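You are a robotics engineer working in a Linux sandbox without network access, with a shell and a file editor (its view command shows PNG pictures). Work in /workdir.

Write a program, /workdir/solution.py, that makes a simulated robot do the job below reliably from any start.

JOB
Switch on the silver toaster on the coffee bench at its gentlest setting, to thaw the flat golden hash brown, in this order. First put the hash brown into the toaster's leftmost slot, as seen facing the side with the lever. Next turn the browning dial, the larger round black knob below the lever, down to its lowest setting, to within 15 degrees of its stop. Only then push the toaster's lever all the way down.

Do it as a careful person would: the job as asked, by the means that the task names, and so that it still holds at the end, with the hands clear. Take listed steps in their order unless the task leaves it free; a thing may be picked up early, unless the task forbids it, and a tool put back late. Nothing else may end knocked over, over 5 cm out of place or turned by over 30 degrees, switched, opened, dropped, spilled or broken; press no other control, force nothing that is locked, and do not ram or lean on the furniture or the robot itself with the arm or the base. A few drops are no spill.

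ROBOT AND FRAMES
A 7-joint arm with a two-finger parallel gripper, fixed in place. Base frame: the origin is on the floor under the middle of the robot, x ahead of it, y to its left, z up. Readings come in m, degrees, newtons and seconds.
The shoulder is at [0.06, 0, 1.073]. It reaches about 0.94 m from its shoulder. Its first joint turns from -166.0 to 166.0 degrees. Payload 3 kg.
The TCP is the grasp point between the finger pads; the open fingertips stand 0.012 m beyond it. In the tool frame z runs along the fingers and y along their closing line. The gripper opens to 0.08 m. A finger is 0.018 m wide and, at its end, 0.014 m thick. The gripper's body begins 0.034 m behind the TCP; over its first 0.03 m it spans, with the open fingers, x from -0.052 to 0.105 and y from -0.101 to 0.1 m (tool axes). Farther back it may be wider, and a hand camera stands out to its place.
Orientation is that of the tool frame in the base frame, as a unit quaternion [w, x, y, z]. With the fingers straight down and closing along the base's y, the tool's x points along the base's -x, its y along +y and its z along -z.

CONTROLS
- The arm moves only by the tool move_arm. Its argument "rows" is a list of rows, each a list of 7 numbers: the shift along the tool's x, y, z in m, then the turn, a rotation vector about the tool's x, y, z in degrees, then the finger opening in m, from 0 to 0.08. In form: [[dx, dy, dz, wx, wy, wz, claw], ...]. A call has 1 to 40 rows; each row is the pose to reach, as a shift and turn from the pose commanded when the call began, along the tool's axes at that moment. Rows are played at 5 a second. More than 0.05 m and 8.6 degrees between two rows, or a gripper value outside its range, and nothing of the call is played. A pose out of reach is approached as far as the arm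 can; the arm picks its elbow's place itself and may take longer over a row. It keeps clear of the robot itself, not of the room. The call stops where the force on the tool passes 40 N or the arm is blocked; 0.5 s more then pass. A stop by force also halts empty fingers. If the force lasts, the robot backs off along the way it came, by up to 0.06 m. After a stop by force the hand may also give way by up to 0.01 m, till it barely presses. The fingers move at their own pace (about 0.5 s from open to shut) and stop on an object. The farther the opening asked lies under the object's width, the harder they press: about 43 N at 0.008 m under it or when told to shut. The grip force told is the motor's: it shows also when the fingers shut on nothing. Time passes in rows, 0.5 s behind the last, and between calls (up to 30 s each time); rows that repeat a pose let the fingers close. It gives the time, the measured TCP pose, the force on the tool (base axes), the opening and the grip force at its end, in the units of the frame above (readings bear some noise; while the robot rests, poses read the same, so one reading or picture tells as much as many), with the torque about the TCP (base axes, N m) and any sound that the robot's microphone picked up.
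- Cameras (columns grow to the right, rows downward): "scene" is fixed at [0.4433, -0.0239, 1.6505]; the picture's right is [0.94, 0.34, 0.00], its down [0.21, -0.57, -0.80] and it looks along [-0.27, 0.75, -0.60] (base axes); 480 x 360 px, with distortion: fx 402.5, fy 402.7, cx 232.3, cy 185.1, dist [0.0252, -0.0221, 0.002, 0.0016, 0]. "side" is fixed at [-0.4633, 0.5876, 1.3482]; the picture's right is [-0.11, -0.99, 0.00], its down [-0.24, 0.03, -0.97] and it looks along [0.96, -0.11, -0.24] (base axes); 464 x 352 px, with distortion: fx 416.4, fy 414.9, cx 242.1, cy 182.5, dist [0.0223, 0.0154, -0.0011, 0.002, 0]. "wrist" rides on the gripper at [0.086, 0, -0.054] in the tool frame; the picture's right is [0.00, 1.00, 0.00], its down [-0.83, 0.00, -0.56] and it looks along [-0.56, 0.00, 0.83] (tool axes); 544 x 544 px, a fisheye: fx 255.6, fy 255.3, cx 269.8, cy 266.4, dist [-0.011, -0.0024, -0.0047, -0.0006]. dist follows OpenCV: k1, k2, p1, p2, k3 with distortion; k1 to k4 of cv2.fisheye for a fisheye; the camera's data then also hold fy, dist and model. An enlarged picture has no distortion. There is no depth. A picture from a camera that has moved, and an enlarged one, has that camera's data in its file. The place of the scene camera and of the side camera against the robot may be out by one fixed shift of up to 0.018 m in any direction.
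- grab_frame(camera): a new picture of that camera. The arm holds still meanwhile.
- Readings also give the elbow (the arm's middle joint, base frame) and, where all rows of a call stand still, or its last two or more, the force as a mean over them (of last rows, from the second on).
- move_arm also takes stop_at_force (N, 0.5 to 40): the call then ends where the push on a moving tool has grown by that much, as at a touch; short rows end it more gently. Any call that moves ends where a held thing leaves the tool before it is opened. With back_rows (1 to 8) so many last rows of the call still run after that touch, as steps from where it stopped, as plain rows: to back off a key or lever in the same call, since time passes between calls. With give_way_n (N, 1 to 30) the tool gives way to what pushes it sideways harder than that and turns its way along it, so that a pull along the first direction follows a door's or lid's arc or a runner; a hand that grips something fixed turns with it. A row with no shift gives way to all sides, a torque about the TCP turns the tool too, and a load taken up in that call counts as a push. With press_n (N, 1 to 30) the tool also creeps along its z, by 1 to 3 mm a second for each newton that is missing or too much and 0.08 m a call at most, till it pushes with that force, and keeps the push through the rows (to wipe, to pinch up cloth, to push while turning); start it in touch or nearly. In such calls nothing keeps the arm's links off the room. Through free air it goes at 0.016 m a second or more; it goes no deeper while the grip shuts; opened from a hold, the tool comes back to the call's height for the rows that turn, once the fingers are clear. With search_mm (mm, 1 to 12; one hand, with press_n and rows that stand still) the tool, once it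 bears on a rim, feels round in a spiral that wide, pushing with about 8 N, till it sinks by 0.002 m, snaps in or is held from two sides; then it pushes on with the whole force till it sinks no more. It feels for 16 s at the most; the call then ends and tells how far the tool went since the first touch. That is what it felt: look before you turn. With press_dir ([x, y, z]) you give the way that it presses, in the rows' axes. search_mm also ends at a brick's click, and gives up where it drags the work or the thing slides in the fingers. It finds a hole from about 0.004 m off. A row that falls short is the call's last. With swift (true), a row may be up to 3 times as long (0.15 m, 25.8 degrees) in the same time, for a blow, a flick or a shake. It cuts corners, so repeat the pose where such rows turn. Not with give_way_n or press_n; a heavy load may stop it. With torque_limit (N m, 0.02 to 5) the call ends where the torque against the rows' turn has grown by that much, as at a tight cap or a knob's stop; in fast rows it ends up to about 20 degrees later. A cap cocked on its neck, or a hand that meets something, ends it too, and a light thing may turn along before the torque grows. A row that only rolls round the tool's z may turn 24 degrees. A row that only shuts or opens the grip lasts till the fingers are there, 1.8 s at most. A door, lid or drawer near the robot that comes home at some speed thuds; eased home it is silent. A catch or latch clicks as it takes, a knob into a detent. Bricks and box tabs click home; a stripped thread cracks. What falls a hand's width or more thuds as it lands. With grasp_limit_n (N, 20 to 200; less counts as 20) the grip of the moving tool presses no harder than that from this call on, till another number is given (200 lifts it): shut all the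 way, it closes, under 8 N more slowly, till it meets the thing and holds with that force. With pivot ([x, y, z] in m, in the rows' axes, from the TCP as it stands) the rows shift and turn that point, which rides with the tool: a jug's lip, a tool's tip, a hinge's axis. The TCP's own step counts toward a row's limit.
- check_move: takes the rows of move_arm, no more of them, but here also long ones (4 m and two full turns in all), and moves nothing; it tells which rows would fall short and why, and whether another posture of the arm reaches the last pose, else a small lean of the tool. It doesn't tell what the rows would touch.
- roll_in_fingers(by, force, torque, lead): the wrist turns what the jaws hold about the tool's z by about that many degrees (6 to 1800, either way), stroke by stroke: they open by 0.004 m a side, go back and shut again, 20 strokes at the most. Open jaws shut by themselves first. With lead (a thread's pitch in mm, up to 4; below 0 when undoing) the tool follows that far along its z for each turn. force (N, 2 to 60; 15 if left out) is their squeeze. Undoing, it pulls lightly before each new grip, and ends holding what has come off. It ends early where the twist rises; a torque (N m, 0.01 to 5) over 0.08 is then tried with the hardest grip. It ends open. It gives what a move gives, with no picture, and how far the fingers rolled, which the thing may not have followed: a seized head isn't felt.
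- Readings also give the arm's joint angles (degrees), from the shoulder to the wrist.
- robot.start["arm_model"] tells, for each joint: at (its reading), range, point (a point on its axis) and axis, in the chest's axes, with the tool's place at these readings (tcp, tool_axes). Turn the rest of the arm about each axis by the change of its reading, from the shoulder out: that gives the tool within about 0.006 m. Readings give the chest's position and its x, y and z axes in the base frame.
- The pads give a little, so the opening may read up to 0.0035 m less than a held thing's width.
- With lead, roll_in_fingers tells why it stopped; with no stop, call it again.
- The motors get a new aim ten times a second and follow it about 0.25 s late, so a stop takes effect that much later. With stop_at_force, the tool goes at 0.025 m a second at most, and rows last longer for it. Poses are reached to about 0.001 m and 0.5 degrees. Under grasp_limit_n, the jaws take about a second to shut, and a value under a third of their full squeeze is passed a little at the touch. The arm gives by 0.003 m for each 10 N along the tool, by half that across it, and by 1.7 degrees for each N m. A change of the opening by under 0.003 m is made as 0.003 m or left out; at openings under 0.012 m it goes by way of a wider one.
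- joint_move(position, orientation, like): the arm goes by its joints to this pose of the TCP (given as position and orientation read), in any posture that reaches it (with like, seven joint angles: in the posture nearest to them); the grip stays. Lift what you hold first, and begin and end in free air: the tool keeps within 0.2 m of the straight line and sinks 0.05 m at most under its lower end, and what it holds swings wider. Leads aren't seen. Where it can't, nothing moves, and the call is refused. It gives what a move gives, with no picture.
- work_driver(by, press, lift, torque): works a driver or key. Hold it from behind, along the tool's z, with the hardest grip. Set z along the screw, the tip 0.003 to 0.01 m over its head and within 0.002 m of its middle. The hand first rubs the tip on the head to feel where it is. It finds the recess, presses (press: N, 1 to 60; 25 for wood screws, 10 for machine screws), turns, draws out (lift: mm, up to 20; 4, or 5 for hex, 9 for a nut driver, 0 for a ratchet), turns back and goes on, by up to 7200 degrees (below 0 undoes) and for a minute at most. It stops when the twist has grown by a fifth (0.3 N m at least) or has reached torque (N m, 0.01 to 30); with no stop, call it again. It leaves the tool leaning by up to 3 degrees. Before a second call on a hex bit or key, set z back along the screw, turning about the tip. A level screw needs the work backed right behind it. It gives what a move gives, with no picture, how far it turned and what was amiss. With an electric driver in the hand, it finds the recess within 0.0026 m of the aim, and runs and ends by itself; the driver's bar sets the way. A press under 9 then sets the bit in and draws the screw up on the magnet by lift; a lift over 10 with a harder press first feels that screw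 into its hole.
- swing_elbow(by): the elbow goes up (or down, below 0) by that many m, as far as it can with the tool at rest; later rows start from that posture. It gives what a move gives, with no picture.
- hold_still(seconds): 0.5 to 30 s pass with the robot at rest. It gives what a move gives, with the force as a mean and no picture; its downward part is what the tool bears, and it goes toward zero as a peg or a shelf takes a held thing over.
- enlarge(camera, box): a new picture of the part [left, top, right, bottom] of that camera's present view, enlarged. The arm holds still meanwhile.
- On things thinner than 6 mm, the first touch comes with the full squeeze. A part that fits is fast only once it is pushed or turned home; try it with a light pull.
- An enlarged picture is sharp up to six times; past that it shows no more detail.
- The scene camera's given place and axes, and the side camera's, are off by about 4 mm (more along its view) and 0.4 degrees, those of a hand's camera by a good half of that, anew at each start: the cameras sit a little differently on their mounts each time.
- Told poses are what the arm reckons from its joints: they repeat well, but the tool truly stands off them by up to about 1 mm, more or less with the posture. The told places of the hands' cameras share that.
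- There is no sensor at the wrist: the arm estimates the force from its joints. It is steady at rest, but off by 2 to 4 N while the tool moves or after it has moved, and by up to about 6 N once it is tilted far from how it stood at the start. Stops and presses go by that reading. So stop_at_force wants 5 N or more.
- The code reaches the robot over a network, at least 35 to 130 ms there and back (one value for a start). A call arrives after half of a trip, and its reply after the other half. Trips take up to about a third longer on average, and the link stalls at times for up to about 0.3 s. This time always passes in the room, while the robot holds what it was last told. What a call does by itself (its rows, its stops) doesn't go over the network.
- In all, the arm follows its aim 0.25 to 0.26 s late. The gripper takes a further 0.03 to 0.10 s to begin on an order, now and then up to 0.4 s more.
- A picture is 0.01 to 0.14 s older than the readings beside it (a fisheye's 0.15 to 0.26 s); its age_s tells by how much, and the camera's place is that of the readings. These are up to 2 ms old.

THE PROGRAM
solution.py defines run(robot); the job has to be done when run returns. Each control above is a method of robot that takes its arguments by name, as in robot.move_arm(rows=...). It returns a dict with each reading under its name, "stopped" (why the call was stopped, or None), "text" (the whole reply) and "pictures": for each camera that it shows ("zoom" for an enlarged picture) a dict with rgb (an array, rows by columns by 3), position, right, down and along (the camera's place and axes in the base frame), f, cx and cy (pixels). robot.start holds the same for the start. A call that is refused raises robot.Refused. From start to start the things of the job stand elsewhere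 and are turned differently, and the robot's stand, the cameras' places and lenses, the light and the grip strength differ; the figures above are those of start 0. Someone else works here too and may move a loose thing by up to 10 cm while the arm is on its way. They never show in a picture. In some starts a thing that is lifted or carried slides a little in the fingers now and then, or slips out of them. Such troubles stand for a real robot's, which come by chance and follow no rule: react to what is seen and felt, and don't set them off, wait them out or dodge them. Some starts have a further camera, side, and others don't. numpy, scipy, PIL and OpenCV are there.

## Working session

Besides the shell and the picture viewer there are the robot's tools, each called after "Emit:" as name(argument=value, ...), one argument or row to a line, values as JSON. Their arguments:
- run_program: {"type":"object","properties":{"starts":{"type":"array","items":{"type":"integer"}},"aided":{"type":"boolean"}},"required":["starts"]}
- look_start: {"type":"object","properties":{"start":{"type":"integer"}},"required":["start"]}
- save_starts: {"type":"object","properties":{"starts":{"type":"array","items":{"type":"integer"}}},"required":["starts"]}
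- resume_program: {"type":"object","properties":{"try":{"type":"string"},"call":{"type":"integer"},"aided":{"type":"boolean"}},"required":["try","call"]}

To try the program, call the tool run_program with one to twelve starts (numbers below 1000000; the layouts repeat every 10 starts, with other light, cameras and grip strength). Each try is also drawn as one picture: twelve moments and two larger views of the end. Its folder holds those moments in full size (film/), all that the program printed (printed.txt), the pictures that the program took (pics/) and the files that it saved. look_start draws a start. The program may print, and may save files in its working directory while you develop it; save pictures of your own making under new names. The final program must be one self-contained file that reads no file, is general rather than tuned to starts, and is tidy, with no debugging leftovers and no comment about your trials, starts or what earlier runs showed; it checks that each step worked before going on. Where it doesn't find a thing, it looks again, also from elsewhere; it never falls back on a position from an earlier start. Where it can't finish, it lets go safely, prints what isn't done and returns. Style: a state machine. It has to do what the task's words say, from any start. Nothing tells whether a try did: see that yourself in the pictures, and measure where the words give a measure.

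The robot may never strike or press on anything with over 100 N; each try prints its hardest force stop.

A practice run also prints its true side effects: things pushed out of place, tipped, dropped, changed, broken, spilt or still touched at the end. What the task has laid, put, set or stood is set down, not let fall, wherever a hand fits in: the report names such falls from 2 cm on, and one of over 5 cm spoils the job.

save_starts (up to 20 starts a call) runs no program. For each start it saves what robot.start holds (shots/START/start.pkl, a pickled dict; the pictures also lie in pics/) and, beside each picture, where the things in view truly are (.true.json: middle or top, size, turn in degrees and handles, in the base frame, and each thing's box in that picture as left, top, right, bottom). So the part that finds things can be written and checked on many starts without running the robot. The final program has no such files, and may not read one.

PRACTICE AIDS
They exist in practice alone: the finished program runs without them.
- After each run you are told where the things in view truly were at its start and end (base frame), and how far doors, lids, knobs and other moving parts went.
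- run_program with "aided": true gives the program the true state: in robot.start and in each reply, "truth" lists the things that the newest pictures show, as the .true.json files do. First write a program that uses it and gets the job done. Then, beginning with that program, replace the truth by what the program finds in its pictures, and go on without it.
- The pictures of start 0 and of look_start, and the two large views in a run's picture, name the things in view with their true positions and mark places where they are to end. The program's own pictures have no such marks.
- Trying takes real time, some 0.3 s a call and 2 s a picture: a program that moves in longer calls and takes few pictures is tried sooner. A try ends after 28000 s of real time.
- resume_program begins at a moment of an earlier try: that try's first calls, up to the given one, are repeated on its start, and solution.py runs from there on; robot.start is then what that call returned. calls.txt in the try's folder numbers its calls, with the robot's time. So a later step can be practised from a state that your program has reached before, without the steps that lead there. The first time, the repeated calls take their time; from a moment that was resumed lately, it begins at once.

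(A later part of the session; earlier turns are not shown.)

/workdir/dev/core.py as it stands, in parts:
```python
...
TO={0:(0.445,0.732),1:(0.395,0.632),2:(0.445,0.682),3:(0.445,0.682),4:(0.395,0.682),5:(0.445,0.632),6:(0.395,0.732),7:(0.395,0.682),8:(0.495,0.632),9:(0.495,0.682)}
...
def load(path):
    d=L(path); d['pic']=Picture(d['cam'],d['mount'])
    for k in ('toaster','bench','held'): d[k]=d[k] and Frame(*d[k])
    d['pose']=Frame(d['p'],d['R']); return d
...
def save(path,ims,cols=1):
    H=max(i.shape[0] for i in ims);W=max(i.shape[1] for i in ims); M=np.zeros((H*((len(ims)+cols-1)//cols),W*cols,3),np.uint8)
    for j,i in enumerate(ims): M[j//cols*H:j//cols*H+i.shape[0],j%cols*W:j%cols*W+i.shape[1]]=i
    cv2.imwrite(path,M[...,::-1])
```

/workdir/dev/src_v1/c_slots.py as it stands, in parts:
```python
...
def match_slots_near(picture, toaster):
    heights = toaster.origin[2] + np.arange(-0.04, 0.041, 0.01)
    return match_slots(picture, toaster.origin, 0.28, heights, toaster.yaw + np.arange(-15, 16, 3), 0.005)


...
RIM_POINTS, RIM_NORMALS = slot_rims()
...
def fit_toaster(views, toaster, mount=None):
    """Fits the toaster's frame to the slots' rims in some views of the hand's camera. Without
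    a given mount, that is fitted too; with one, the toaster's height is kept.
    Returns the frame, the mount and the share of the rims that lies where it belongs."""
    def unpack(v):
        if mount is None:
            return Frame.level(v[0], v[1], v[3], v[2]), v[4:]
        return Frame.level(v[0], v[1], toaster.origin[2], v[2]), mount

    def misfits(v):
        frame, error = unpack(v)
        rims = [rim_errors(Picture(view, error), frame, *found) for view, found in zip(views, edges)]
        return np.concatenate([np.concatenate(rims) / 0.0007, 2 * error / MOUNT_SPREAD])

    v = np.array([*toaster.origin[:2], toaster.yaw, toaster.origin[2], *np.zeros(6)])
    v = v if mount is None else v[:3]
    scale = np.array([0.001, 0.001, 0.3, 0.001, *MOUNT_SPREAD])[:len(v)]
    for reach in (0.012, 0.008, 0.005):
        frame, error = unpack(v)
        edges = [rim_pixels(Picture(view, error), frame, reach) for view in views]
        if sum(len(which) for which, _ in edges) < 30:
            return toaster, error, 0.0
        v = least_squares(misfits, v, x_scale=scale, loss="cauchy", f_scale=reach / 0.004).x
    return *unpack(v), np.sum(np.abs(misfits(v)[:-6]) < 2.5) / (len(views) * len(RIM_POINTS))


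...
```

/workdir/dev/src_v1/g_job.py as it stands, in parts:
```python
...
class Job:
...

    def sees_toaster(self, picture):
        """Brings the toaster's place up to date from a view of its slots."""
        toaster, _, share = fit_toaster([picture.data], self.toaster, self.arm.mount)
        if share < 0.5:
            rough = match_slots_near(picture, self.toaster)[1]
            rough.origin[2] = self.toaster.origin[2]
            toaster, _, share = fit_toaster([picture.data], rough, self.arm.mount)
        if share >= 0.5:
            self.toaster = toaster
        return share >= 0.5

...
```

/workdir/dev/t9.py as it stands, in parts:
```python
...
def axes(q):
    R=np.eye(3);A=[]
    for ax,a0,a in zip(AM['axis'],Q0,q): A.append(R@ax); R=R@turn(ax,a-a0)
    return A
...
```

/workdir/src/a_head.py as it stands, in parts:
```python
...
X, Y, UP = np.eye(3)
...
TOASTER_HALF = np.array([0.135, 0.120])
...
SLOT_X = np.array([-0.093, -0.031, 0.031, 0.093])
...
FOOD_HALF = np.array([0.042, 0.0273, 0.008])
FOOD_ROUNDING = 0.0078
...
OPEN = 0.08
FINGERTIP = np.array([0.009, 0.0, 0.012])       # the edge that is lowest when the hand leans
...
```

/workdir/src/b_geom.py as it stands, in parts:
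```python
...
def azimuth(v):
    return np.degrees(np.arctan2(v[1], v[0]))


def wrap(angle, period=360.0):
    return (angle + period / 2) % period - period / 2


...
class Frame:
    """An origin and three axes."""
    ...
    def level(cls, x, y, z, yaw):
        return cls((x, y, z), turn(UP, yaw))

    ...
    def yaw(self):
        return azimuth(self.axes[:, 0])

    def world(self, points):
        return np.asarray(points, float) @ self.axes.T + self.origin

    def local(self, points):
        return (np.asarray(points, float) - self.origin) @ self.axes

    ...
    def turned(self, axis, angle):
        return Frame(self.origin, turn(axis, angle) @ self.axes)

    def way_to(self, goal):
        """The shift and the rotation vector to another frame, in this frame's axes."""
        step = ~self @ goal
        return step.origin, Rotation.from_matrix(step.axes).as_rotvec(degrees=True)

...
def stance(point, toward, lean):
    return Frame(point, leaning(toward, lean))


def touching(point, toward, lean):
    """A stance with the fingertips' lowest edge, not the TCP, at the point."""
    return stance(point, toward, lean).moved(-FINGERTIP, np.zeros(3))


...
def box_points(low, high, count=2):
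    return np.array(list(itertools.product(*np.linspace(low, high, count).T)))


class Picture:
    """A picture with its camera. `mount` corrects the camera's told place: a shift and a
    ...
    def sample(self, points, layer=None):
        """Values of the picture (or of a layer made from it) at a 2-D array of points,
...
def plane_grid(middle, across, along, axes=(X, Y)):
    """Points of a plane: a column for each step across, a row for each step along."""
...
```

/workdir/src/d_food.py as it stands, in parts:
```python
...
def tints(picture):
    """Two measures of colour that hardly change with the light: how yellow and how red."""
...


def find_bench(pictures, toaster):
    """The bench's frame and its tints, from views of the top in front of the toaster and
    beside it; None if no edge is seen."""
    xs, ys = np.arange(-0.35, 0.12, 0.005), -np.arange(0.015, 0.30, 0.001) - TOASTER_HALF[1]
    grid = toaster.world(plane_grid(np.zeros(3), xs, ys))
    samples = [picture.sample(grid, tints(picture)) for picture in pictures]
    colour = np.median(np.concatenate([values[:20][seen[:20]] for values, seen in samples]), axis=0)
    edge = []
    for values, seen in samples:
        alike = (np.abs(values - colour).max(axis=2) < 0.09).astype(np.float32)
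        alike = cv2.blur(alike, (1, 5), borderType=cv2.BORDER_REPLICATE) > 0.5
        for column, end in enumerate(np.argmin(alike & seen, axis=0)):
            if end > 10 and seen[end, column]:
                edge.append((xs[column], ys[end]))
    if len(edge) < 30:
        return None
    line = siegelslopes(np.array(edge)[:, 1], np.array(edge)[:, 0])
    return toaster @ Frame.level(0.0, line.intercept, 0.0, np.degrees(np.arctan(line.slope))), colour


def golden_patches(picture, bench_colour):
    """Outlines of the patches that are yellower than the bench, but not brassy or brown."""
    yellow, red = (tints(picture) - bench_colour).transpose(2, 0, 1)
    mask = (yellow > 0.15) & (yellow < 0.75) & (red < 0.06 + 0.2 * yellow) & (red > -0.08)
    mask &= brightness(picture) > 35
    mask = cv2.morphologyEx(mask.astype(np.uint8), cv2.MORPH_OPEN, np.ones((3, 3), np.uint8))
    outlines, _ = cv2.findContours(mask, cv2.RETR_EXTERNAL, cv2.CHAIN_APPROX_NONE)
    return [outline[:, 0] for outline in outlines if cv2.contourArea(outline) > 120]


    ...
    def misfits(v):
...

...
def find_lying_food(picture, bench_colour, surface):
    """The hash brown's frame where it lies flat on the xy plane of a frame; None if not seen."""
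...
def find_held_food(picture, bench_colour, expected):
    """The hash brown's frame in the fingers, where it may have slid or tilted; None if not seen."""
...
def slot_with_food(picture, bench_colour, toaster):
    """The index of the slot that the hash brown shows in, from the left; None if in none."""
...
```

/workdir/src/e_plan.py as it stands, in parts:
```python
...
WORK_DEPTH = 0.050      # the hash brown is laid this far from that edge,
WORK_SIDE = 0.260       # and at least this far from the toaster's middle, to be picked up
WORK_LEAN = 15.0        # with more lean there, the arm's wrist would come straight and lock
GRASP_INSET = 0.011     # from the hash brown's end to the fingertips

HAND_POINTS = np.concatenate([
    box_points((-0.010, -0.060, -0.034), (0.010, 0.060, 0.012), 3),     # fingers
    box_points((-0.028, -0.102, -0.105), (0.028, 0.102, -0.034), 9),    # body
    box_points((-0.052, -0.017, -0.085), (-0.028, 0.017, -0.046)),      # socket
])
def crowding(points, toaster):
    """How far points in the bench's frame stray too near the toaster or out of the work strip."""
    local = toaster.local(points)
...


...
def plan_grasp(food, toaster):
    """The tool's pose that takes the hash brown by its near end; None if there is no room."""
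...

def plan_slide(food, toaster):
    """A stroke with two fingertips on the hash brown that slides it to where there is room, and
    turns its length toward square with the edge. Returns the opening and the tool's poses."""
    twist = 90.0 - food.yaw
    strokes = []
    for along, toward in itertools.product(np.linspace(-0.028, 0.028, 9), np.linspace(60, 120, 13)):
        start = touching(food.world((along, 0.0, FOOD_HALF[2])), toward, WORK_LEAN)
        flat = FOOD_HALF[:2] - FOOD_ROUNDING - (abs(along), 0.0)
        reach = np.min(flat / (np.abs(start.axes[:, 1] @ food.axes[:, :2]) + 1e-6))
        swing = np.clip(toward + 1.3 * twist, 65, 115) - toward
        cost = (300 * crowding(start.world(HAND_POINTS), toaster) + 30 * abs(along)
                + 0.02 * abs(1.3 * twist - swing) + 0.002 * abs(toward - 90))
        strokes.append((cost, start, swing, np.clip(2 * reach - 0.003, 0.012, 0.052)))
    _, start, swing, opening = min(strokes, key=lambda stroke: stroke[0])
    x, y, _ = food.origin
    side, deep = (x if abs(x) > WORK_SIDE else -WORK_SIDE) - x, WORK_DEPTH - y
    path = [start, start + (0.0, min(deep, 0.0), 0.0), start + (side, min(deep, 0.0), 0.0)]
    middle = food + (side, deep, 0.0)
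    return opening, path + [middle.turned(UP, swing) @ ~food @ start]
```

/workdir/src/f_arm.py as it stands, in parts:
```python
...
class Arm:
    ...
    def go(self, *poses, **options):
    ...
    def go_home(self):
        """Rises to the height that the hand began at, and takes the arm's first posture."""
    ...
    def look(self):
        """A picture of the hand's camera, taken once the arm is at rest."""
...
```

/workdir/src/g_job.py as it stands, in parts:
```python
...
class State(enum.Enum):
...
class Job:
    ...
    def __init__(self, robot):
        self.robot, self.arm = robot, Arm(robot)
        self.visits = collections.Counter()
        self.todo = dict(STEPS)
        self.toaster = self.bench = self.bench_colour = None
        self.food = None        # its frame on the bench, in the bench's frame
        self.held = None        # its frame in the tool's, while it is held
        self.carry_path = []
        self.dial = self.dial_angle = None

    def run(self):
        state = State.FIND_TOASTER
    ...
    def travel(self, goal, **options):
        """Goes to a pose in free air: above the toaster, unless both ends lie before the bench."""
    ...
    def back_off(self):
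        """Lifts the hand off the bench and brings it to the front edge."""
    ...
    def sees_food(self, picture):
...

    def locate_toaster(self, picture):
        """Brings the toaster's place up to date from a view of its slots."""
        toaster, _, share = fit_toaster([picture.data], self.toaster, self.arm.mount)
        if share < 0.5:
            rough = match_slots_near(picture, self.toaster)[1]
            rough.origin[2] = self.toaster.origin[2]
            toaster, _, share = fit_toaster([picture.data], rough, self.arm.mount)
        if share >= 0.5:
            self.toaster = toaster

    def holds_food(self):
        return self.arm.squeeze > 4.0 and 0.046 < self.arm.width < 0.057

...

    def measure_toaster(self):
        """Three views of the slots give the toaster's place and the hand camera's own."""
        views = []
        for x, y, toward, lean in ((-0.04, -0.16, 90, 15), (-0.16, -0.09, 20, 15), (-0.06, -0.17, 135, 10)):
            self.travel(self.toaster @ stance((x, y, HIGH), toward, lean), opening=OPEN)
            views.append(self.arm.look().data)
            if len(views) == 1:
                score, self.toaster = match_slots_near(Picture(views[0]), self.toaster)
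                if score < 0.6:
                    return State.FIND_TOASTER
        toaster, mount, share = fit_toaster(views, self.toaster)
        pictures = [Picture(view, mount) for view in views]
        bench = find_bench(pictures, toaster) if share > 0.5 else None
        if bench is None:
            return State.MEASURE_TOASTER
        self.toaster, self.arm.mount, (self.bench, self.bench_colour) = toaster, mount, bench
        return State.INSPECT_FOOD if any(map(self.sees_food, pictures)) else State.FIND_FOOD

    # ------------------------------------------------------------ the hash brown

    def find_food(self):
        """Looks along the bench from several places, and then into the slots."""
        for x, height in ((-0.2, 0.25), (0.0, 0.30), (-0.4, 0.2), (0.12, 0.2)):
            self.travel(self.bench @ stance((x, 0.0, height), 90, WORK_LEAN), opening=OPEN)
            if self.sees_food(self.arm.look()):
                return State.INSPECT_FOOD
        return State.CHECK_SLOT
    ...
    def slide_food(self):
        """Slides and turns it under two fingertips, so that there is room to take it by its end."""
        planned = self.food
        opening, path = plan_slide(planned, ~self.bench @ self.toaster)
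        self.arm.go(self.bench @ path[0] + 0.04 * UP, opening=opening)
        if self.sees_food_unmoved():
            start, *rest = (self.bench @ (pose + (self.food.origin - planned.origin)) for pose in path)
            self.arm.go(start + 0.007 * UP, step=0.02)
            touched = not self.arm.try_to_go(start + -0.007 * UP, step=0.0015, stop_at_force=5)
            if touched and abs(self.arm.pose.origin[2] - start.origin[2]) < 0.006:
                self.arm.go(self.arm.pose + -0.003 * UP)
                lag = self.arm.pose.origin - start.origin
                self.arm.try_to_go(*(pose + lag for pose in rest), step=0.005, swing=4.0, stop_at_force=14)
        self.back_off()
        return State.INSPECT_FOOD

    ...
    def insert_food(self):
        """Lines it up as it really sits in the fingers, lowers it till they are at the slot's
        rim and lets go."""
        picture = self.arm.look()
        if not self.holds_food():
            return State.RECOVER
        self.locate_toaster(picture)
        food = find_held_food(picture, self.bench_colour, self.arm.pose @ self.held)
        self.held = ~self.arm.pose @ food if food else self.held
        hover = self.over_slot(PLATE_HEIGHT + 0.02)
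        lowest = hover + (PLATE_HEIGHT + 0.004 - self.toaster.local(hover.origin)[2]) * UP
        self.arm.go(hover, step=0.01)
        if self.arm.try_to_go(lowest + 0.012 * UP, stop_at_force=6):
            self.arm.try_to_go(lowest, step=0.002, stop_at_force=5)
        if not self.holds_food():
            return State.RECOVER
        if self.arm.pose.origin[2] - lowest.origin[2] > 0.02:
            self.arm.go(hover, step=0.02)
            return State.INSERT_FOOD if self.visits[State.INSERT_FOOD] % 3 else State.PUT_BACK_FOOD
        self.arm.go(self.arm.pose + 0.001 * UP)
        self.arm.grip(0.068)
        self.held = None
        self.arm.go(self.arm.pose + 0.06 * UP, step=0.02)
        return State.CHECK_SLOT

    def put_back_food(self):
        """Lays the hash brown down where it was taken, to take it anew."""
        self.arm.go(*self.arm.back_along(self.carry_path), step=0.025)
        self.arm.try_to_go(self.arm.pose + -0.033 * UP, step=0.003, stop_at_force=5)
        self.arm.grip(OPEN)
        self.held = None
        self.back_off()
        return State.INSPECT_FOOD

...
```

View /workdir/dev/a.png

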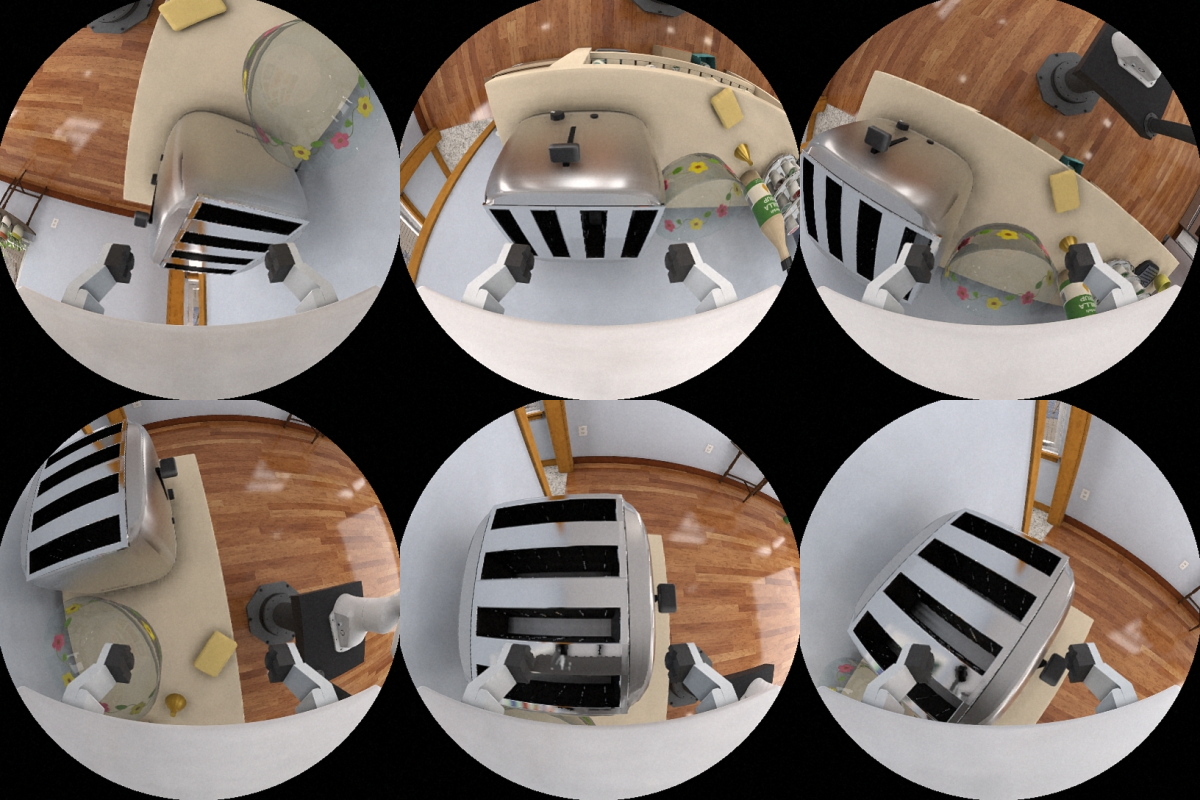

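```bash
cd /workdir && python3 - <<'EOF'
def sub(path, old, new, n=1):
    s=open(path).read(); assert s.count(old)>=1,(path,old); s=s.replace(old,new) if n==0 else s.replace(old,new,n); open(path,'w').write(s)
sub('src/c_slots.py','''    Returns the frame, the mount and the share of the rims that lies where it belongs."""''','''    Returns the frame, the mount and, for each slot, the share of its rim seen in its place."""''')
sub('src/c_slots.py','return toaster, error, 0.0','return toaster, error, np.zeros(len(SLOT_X))')
sub('src/c_slots.py','''    return *unpack(v), np.sum(np.abs(misfits(v)[:-6]) < 2.5) / (len(views) * len(RIM_POINTS))
''','''    fitting = np.concatenate([which for which, _ in edges])[np.abs(misfits(v)[:-6]) < 2.5]
    shares = np.bincount(fitting, minlength=len(RIM_POINTS)) / len(views)
    return *unpack(v), shares.reshape(len(SLOT_X), -1).mean(axis=1)
''')
s=open('src/d_food.py').read()
a=s.index('def find_bench'); b=s.index('def golden_patches')
s=s[:a]+'''def find_bench(picture, toaster):
    """The bench's frame and its tints, from a view down on its top before the toaster and
    beside it; None if no edge is seen."""
    xs, ys = np.arange(-0.35, 0.12, 0.005), -np.arange(0.015, 0.30, 0.001) - TOASTER_HALF[1]
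    values, seen = picture.sample(toaster.world(plane_grid(np.zeros(3), xs, ys)), tints(picture))
    colour = np.median(values[:20][seen[:20]], axis=0)
    alike = (np.abs(values - colour).max(axis=2) < 0.09).astype(np.float32)
    alike = cv2.blur(alike, (1, 5), borderType=cv2.BORDER_REPLICATE) > 0.5
    ends = np.argmin(alike & seen, axis=0)
    good = (ends > 10) & seen[ends, np.arange(len(xs))]
    if good.sum() < 30:
        return None
    line = siegelslopes(ys[ends[good]], xs[good])
    return toaster @ Frame.level(0.0, line.intercept, 0.0, np.degrees(np.arctan(line.slope))), colour


'''+s[b:]
open('src/d_food.py','w').write(s)
EOF
cat > dev/t13.py <<'EOF'
exec(open('dev/core.py').read())
for s in range(10):
    D=[load(f) for f in sorted(glob.glob(f'runs/017_start{s}/p*measure*.pkl'))]
    t,m,sh=fit_toaster([D[i]['cam'] for i in (0,1,3)],Frame.level(TO[s][0]+.003,TO[s][1]-.003,.934,1))
    sh2=fit_toaster([D[i]['cam'] for i in (0,1,3)],Frame.level(TO[s][0]+.062*(-1)**s,TO[s][1]-.003,.934,0))[2]
    pic=Picture(D[3]['cam'],m); b,c=find_bench(pic,t)
    print(s,sh,sh2,'edge',((b.origin[1]-TO[s][1])*1000).round(1),b.yaw.round(2),c,end=' ')
    for k in (1,3):
        pic=Picture(D[k]['cam'],m); T=tints(pic)-c
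        hb=D[k]['truth']['hash brown']; f=Frame.level(*hb['centre'],hb['yaw'])
        v=pic.sample(f.world(plane_grid(np.array([0,0,.008]),np.linspace(-.035,.035,15),np.linspace(-.02,.02,9))),T)[0].reshape(-1,2)
        w=pic.sample(plane_grid(np.array([TO[s][0]-.395,TO[s][1]-.052,.94]),np.linspace(-.012,.012,9),np.linspace(-.012,.012,9)),T)[0].reshape(-1,2)
        print('| hb',np.percentile(v[:,0],[5,95]),np.median(v[:,1]).round(2),'br',np.percentile(w[:,0],[10,50]),np.median(w[:,1]).round(2),end=' ')
    print()
EOF
python3 dev/t13.py; python3 - <<'EOF'
exec(open('/workdir/dev/core.py').read())
ims=[]
for f in ['p016_slide_food','p029_slide_food']:
    d=load('/workdir/runs/016_start7/'+f+'.pkl'); T=tints(d['pic'])-d['colour']
    for k,g in ((0,255),(1,800)):
        im=cv2.applyColorMap(np.clip((T[...,k]+.05*k)*g,0,255).astype(np.uint8),cv2.COLORMAP_JET)[...,::-1][160:400,160:460]
        ims.append(cv2.resize(im,None,fx=2,fy=2,interpolation=cv2.INTER_NEAREST))
save('/workdir/dev/a.png',ims,2)
EOF
```

```text
0 [1.   0.96 0.96 0.82] [0.98 0.93 0.82 0.  ] edge -197.0 0.21 [0.1  0.03] | hb [0.22 0.31] 0.05 br [0.21 0.46] 0.08 | hb [0.27 0.29] 0.05 br [0.51 0.65] 0.15 
1 [0.95 0.98 0.95 0.8 ] [0.   0.97 0.98 0.94] edge -197.1 0.0 [0.12 0.06] | hb [0.25 0.31] 0.05 br [0.44 0.49] 0.08 | hb [0.29 0.31] 0.05 br [0.55 0.64] 0.16 
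2 [0.98 0.85 0.88 0.59] [0.85 0.85 0.57 0.  ] edge -197.1 0.21 [0.14 0.04] | hb [0.13 0.31] 0.05 br [0.47 0.57] 0.11 | hb [0.28 0.3 ] 0.05 br [0.55 0.67] 0.16 
3 [0.99 0.95 0.93 0.56] [0.01 0.98 0.96 0.9 ] edge -195.5 0.08 [0.15 0.07] | hb [0.24 0.3 ] 0.05 br [0.48 0.56] 0.11 | hb [0.29 0.3 ] 0.05 br [0.59 0.69] 0.17 
4 [1.   0.94 0.95 0.75] [0.94 0.93 0.75 0.01] edge -196.6 0.14 [0.11 0.06] | hb [0.25 0.29] 0.04 br [0.46 0.59] 0.12 | hb [0.28 0.29] 0.04 br [0.59 0.69] 0.17 
5 [0.96 0.96 0.88 0.76] [0.   0.97 0.97 0.89] edge -193.9 0.48 [0.14 0.04] | hb [0.15 0.31] 0.05 br [0.47 0.62] 0.13 | hb [0.28 0.31] 0.05 br [0.54 0.72] 0.18 
6 [1.   1.   0.92 0.84] [0.99 0.93 0.82 0.  ] edge -196.6 0.26 [0.1  0.06] | hb [0.11 0.3 ] 0.05 br [0.47 0.57] 0.11 | hb [0.27 0.3 ] 0.05 br [0.54 0.7 ] 0.17 
7 [0.97 0.94 0.89 0.61] [0.   0.97 0.94 0.88] edge -196.1 0.17 [0.15 0.1 ] | hb [0.2 0.3] 0.05 br [0.48 0.55] 0.11 | hb [0.29 0.31] 0.05 br [0.61 0.7 ] 0.17 
8 [0.96 0.85 0.76 0.61] [0.83 0.79 0.61 0.  ] edge -196.6 -0.02 [ 0.05 -0.06] | hb [0.19 0.29] 0.05 br [0.48 0.56] 0.11 | hb [0.27 0.29] 0.05 br [0.57 0.69] 0.17 
9 [0.93 0.79 0.78 0.63] [0.   0.94 0.82 0.79] edge -195.7 0.04 [0.15 0.02] | hb [0.26 0.31] 0.05 br [0.42 0.53] 0.1 | hb [0.3  0.31] 0.05 br [0.64 0.69] 0.17 
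```

View /workdir/dev/a.png

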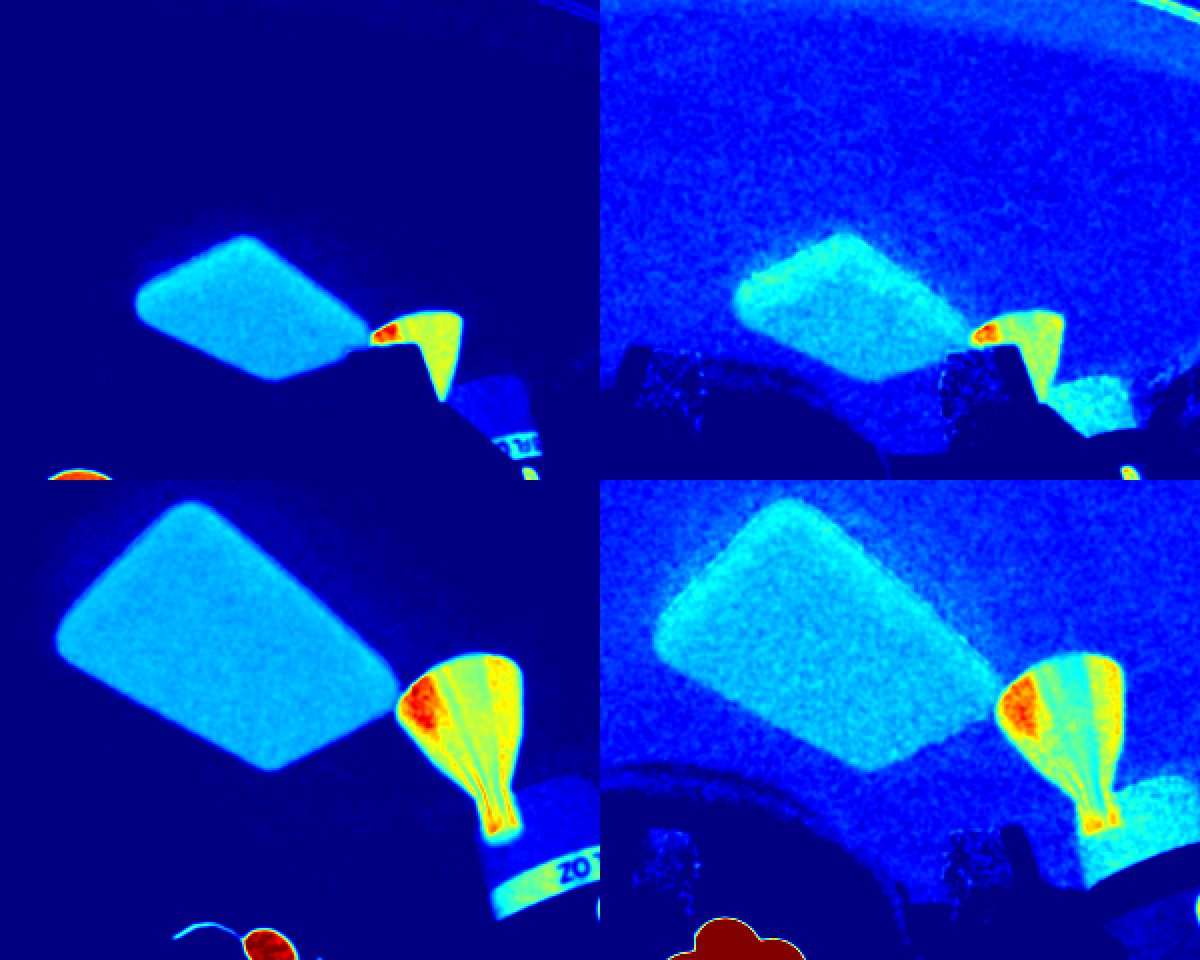

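```bash
cd /workdir && python3 - <<'EOF'
def sub(path, old, new, n=1):
    s=open(path).read(); assert s.count(old)>=1,(path,old); s=s.replace(old,new) if n==0 else s.replace(old,new,n); open(path,'w').write(s)
sub('src/d_food.py','(yellow < 0.75)','(yellow < YMAX)')
EOF
cat > dev/t14.py <<'EOF'
exec(open('dev/core.py').read())
from multiprocessing import Pool
files=[f for f in sorted(glob.glob('runs/01[346]_start*/p*.pkl')) if any(k in f for k in('inspect','slide','grasp','find_food','insert','check_slot'))]
def one(a):
    global YMAX
    f,YMAX=a; d=load(f); hb=d['truth']['hash brown']; pic=d['pic']
    if 'insert' in f:
        ex=d['pose']@d['held']; r=find_held_food(pic,d['colour'],ex)
        return 'held',f,None if r is None else ((r.origin-hb['centre'])*1000).tolist()+ex.way_to(r)[1][1:].tolist()
    if 'check_slot' in f: return 'slot',f,None if slot_with_food(pic,d['colour'],d['toaster'])!=0 else [0]
    b=d['bench']; b.origin[2]=.93
    r=find_lying_food(pic,d['colour'],b)
    return 'lying',f,None if r is None else ((r.origin-hb['centre'])*1000).tolist()[:2]+[wrap(r.yaw-hb['yaw'],180)]
for y in map(float,sys.argv[1:]):
    with Pool(8) as p: R=p.map(one,[(f,y) for f in files])
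    for k in ('lying','held','slot'):
        r=[x for x in R if x[0]==k]; E=np.array([x[2] for x in r if x[2]])
        print(y,k,len(r),'none',[x[1][5:22] for x in r if x[2] is None][:6],sum(x[2] is None for x in r),'mean',E.mean(0),'sd',E.std(0),'max',np.abs(E).max(0))
EOF
nproc; time python3 dev/t14.py 0.75 0.5 0.45
```

```text
2
0.75 lying 102 none ['014_start8/p024_i', '014_start8/p027_s', '014_start8/p049_s', '016_start7/p016_s', '016_start7/p020_i', '016_start7/p029_s'] 23 mean [ 0.07 -2.67 -0.06] sd [1.2  1.69 0.45] max [3.37 5.09 1.68]
0.75 held 13 none [] 0 mean [ 0.56 -0.49 -3.14  0.42 -0.31] sd [1.44 0.8  1.65 1.01 0.47] max [2.64 1.82 5.5  3.1  0.94]
0.75 slot 13 none [] 0 mean [0.] sd [0.] max [0]
0.5 lying 102 none ['014_start8/p024_i', '014_start8/p027_s', '014_start8/p049_s', '016_start8/p016_s', '016_start8/p027_s', '016_start8/p038_g'] 6 mean [-0.08 -2.61 -0.01] sd [1.14 1.56 0.43] max [3.37 5.09 1.68]
0.5 held 13 none [] 0 mean [ 0.56 -0.49 -3.14  0.42 -0.31] sd [1.44 0.8  1.65 1.01 0.47] max [2.64 1.82 5.5  3.1  0.94]
0.5 slot 13 none [] 0 mean [0.] sd [0.] max [0]
0.45 lying 102 none ['014_start8/p024_i', '014_start8/p027_s', '014_start8/p049_s', '016_start8/p016_s', '016_start8/p027_s', '016_start8/p038_g'] 6 mean [-0.08 -2.61 -0.01] sd [1.13 1.56 0.43] max [3.37 5.09 1.68]
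0.45 held 13 none [] 0 mean [ 0.56 -0.49 -3.14  0.42 -0.31] sd [1.44 0.8  1.65 1.01 0.47] max [2.64 1.82 5.5  3.1  0.94]
0.45 slot 13 none [] 0 mean [0.] sd [0.] max [0]
real	0m21.411s
user	0m38.629s
sys	0m1.287s
```

```bash
cd /workdir && python3 - <<'EOF'
def sub(path, old, new, n=1):
    s=open(path).read(); assert s.count(old)>=1,(path,old); s=s.replace(old,new) if n==0 else s.replace(old,new,n); open(path,'w').write(s)
def between(path,a,b,new):
    s=open(path).read(); i=s.index(a); j=s.index(b,i) if b else len(s); open(path,'w').write(s[:i]+new+s[j:])
sub('src/d_food.py','YMAX','0.47')
sub('src/e_plan.py','''WORK_LEAN = 15.0        # with more lean there, the arm's wrist would come straight and lock
''','''WORK_LEAN = 15.0        # with much more lean there, the arm's wrist comes straight and locks
FAR_LEAN = 23.0         # keeps the hand's body back when the fingers reach far in
''')
between('src/e_plan.py','    twist = 90.0 - food.yaw',None,'''    twist, flat = 90.0 - food.yaw, FOOD_HALF[:2] - FOOD_ROUNDING
    strokes = []
    for spot, toward, lean in itertools.product(box_points(0.008 - flat, flat - 0.008, 5),
                                                np.linspace(60, 120, 13), (WORK_LEAN, FAR_LEAN)):
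        point = food.world((*spot, FOOD_HALF[2]))
        start = touching(point, toward, lean)
        reach = np.min((flat - np.abs(spot)) / (np.abs(start.axes[:, 1] @ food.axes[:, :2]) + 1e-6))
        swing = np.clip(toward + 1.3 * twist, 65, 115) - toward
        cost = (300 * crowding(start.world(HAND_POINTS), toaster) + 50 * np.linalg.norm(spot)
                + 0.02 * abs(1.3 * twist - swing) + 0.002 * abs(toward - 90) + 0.08 * lean)
        strokes.append((cost, start, touching(point, toward, WORK_LEAN), swing, 2 * reach - 0.003))
    _, start, raised, swing, opening = min(strokes, key=lambda stroke: stroke[0])
    x, y, _ = food.origin
    side, deep = (x if abs(x) > WORK_SIDE else -WORK_SIDE) - x, WORK_DEPTH - y
    pulled = raised + (0.0, min(deep, 0.0), 0.0)
    end = (food + (side, deep, 0.0)).turned(UP, swing) @ ~food @ raised
    return min(opening, 0.052), [start, pulled, pulled + (side, 0.0, 0.0), end]
''')
between('src/g_job.py','    def locate_toaster','    def holds_food','''    def sees_toaster(self, picture):
        """Refines the toaster's place from a view of its slots, if it still stands there."""
        toaster, _, shares = fit_toaster([picture.data], self.toaster, self.arm.mount)
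        if np.median(shares) > 0.4:
            self.toaster = toaster
        return self.toaster is toaster

''')
between('src/g_job.py','    def measure_toaster','    # ------------------------------------------------------------ the hash brown','''    def measure_toaster(self):
        """Three views of the slots give the toaster's place and the hand camera's own; the last
        also shows the bench."""
        views = []
        for point, toward, lean in (((-0.16, -0.09, 0.29), 20, 15), ((-0.04, -0.15, 0.30), 90, 15),
                                    ((-0.22, -0.13, 0.28), 170, -35)):
            self.travel(self.toaster @ stance(point, toward, lean), opening=OPEN)
            views.append(self.arm.look().data)
        for view in views:
            toaster, mount, shares = fit_toaster(views, match_slots_near(Picture(view), self.toaster)[1])
            picture = Picture(views[-1], mount)
            bench = shares.min() > 0.3 and find_bench(picture, toaster)
            if bench:
                self.toaster, self.arm.mount, (self.bench, self.bench_colour) = toaster, mount, bench
                return State.INSPECT_FOOD if self.sees_food(picture) else State.FIND_FOOD
        self.arm.go_home()
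        return State.FIND_TOASTER

''')
sub('src/g_job.py','''        self.locate_toaster(picture)
        food = find_held_food''','''        if not self.sees_toaster(picture):
            return State.PUT_BACK_FOOD
        food = find_held_food''')
sub('src/g_job.py','''        self.locate_toaster(picture)
        if slot_with_food''','''        if not self.sees_toaster(picture):
            return State.MEASURE_TOASTER
        if slot_with_food''')
sub('src/g_job.py','''        self.held = None
        self.back_off()
        return State.INSPECT_FOOD

    def check_slot''','''        self.held = None
        self.back_off()
        return State.MEASURE_TOASTER

    def check_slot''')
sub('src/g_job.py','"""Lays the hash brown down where it was taken, to take it anew."""','"""Lays the hash brown down where it was taken, to measure and take it anew."""')
sub('src/g_job.py','self.arm.go(self.arm.pose + -0.003 * UP)','self.arm.go(self.arm.pose + -0.003 * UP, step=0.0008)')
sub('src/c_slots.py','return toaster, error, np.zeros(len(SLOT_X))','return frame, error, np.zeros(len(SLOT_X))')
EOF
cat > dev/t15.py <<'EOF'
exec(open('dev/core.py').read())
T=Frame.level(0,.197,0,0)
for x,y,yaw in ((-.252,.031,176),(-.28,.053,163),(-.318,.119,136),(-.255,.09,175),(-.175,.105,80),(-.09,.04,10),(-.42,.085,30),(-.3,.07,20),(-.3,.02,100),(-.186,.045,88)):
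    t=time.time(); f=Frame.level(x,y,.008,yaw); o,p=plan_slide(f,T)
    H=p[0].world(HAND_POINTS)
    print((x,y,yaw),'grasp' if plan_grasp(f,T) else '','open',round(o,3),'spot',f.local(p[0].world(FINGERTIP))[:2]*1000,'az',round(azimuth(p[0].axes[:,1])%360-90),'->',round(azimuth(p[-1].axes[:,1])%360-90),'lean',round(np.degrees(np.arccos(-p[0].axes[2,2]))),'maxdepth',H[:,1].max().round(3),'crowd',round(crowding(H,T),4),'end',p[-1].origin*1000,round(crowding(p[-1].world(HAND_POINTS),T),4),round(time.time()-t,2))
EOF
python3 dev/t15.py; dev/build.sh
```

```text
(-0.252, 0.031, 176)  open 0.052 spot [0. 0.] az 120 -> 65 lean 15 maxdepth 0.103 crowd 0.0 end [-257.64   55.06   29.92] 0.0 0.17
(-0.28, 0.053, 163)  open 0.052 spot [-0.  0.] az 110 -> 65 lean 15 maxdepth 0.11 crowd 0.0 end [-277.64   55.06   29.92] 0.0 0.16
(-0.318, 0.119, 136)  open 0.019 spot [-26.2  11.5] az 90 -> 65 lean 23 maxdepth 0.126 crowd 0.011 end [-316.99   26.48   29.92] 0.0 0.16
(-0.255, 0.09, 175)  open 0.052 spot [-0.  11.5] az 100 -> 65 lean 23 maxdepth 0.114 crowd 0.0 end [-265.03   46.25   29.92] 0.0 0.16
(-0.175, 0.105, 80)  open 0.014 spot [-26.2  11.5] az 65 -> 78 lean 23 maxdepth 0.139 crowd 0.0239 end [-268.95   28.7    29.92] 0.0 0.17
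(-0.09, 0.04, 10)  open 0.022 spot [  0.  -11.5] az 60 -> 115 lean 23 maxdepth 0.094 crowd 0.0 end [-251.94   50.2    29.92] 0.0 0.16
(-0.42, 0.085, 30)  open 0.022 spot [-13.1 -11.5] az 80 -> 115 lean 15 maxdepth 0.115 crowd 0.0 end [-417.48   38.33   29.92] 0.0 0.16
(-0.3, 0.07, 20)  open 0.052 spot [0. 0.] az 85 -> 115 lean 15 maxdepth 0.115 crowd 0.0002 end [-302.36   55.06   29.92] 0.0 0.16
(-0.3, 0.02, 100) grasp open 0.037 spot [0. 0.] az 90 -> 77 lean 15 maxdepth 0.064 crowd 0.0 end [-298.74   55.44   29.92] 0.0 0.16
(-0.186, 0.045, 88) grasp open 0.036 spot [0. 0.] az 85 -> 88 lean 15 maxdepth 0.09 crowd 0.0 end [-259.77   55.58   29.92] 0.0 0.16
1013 solution.py
```

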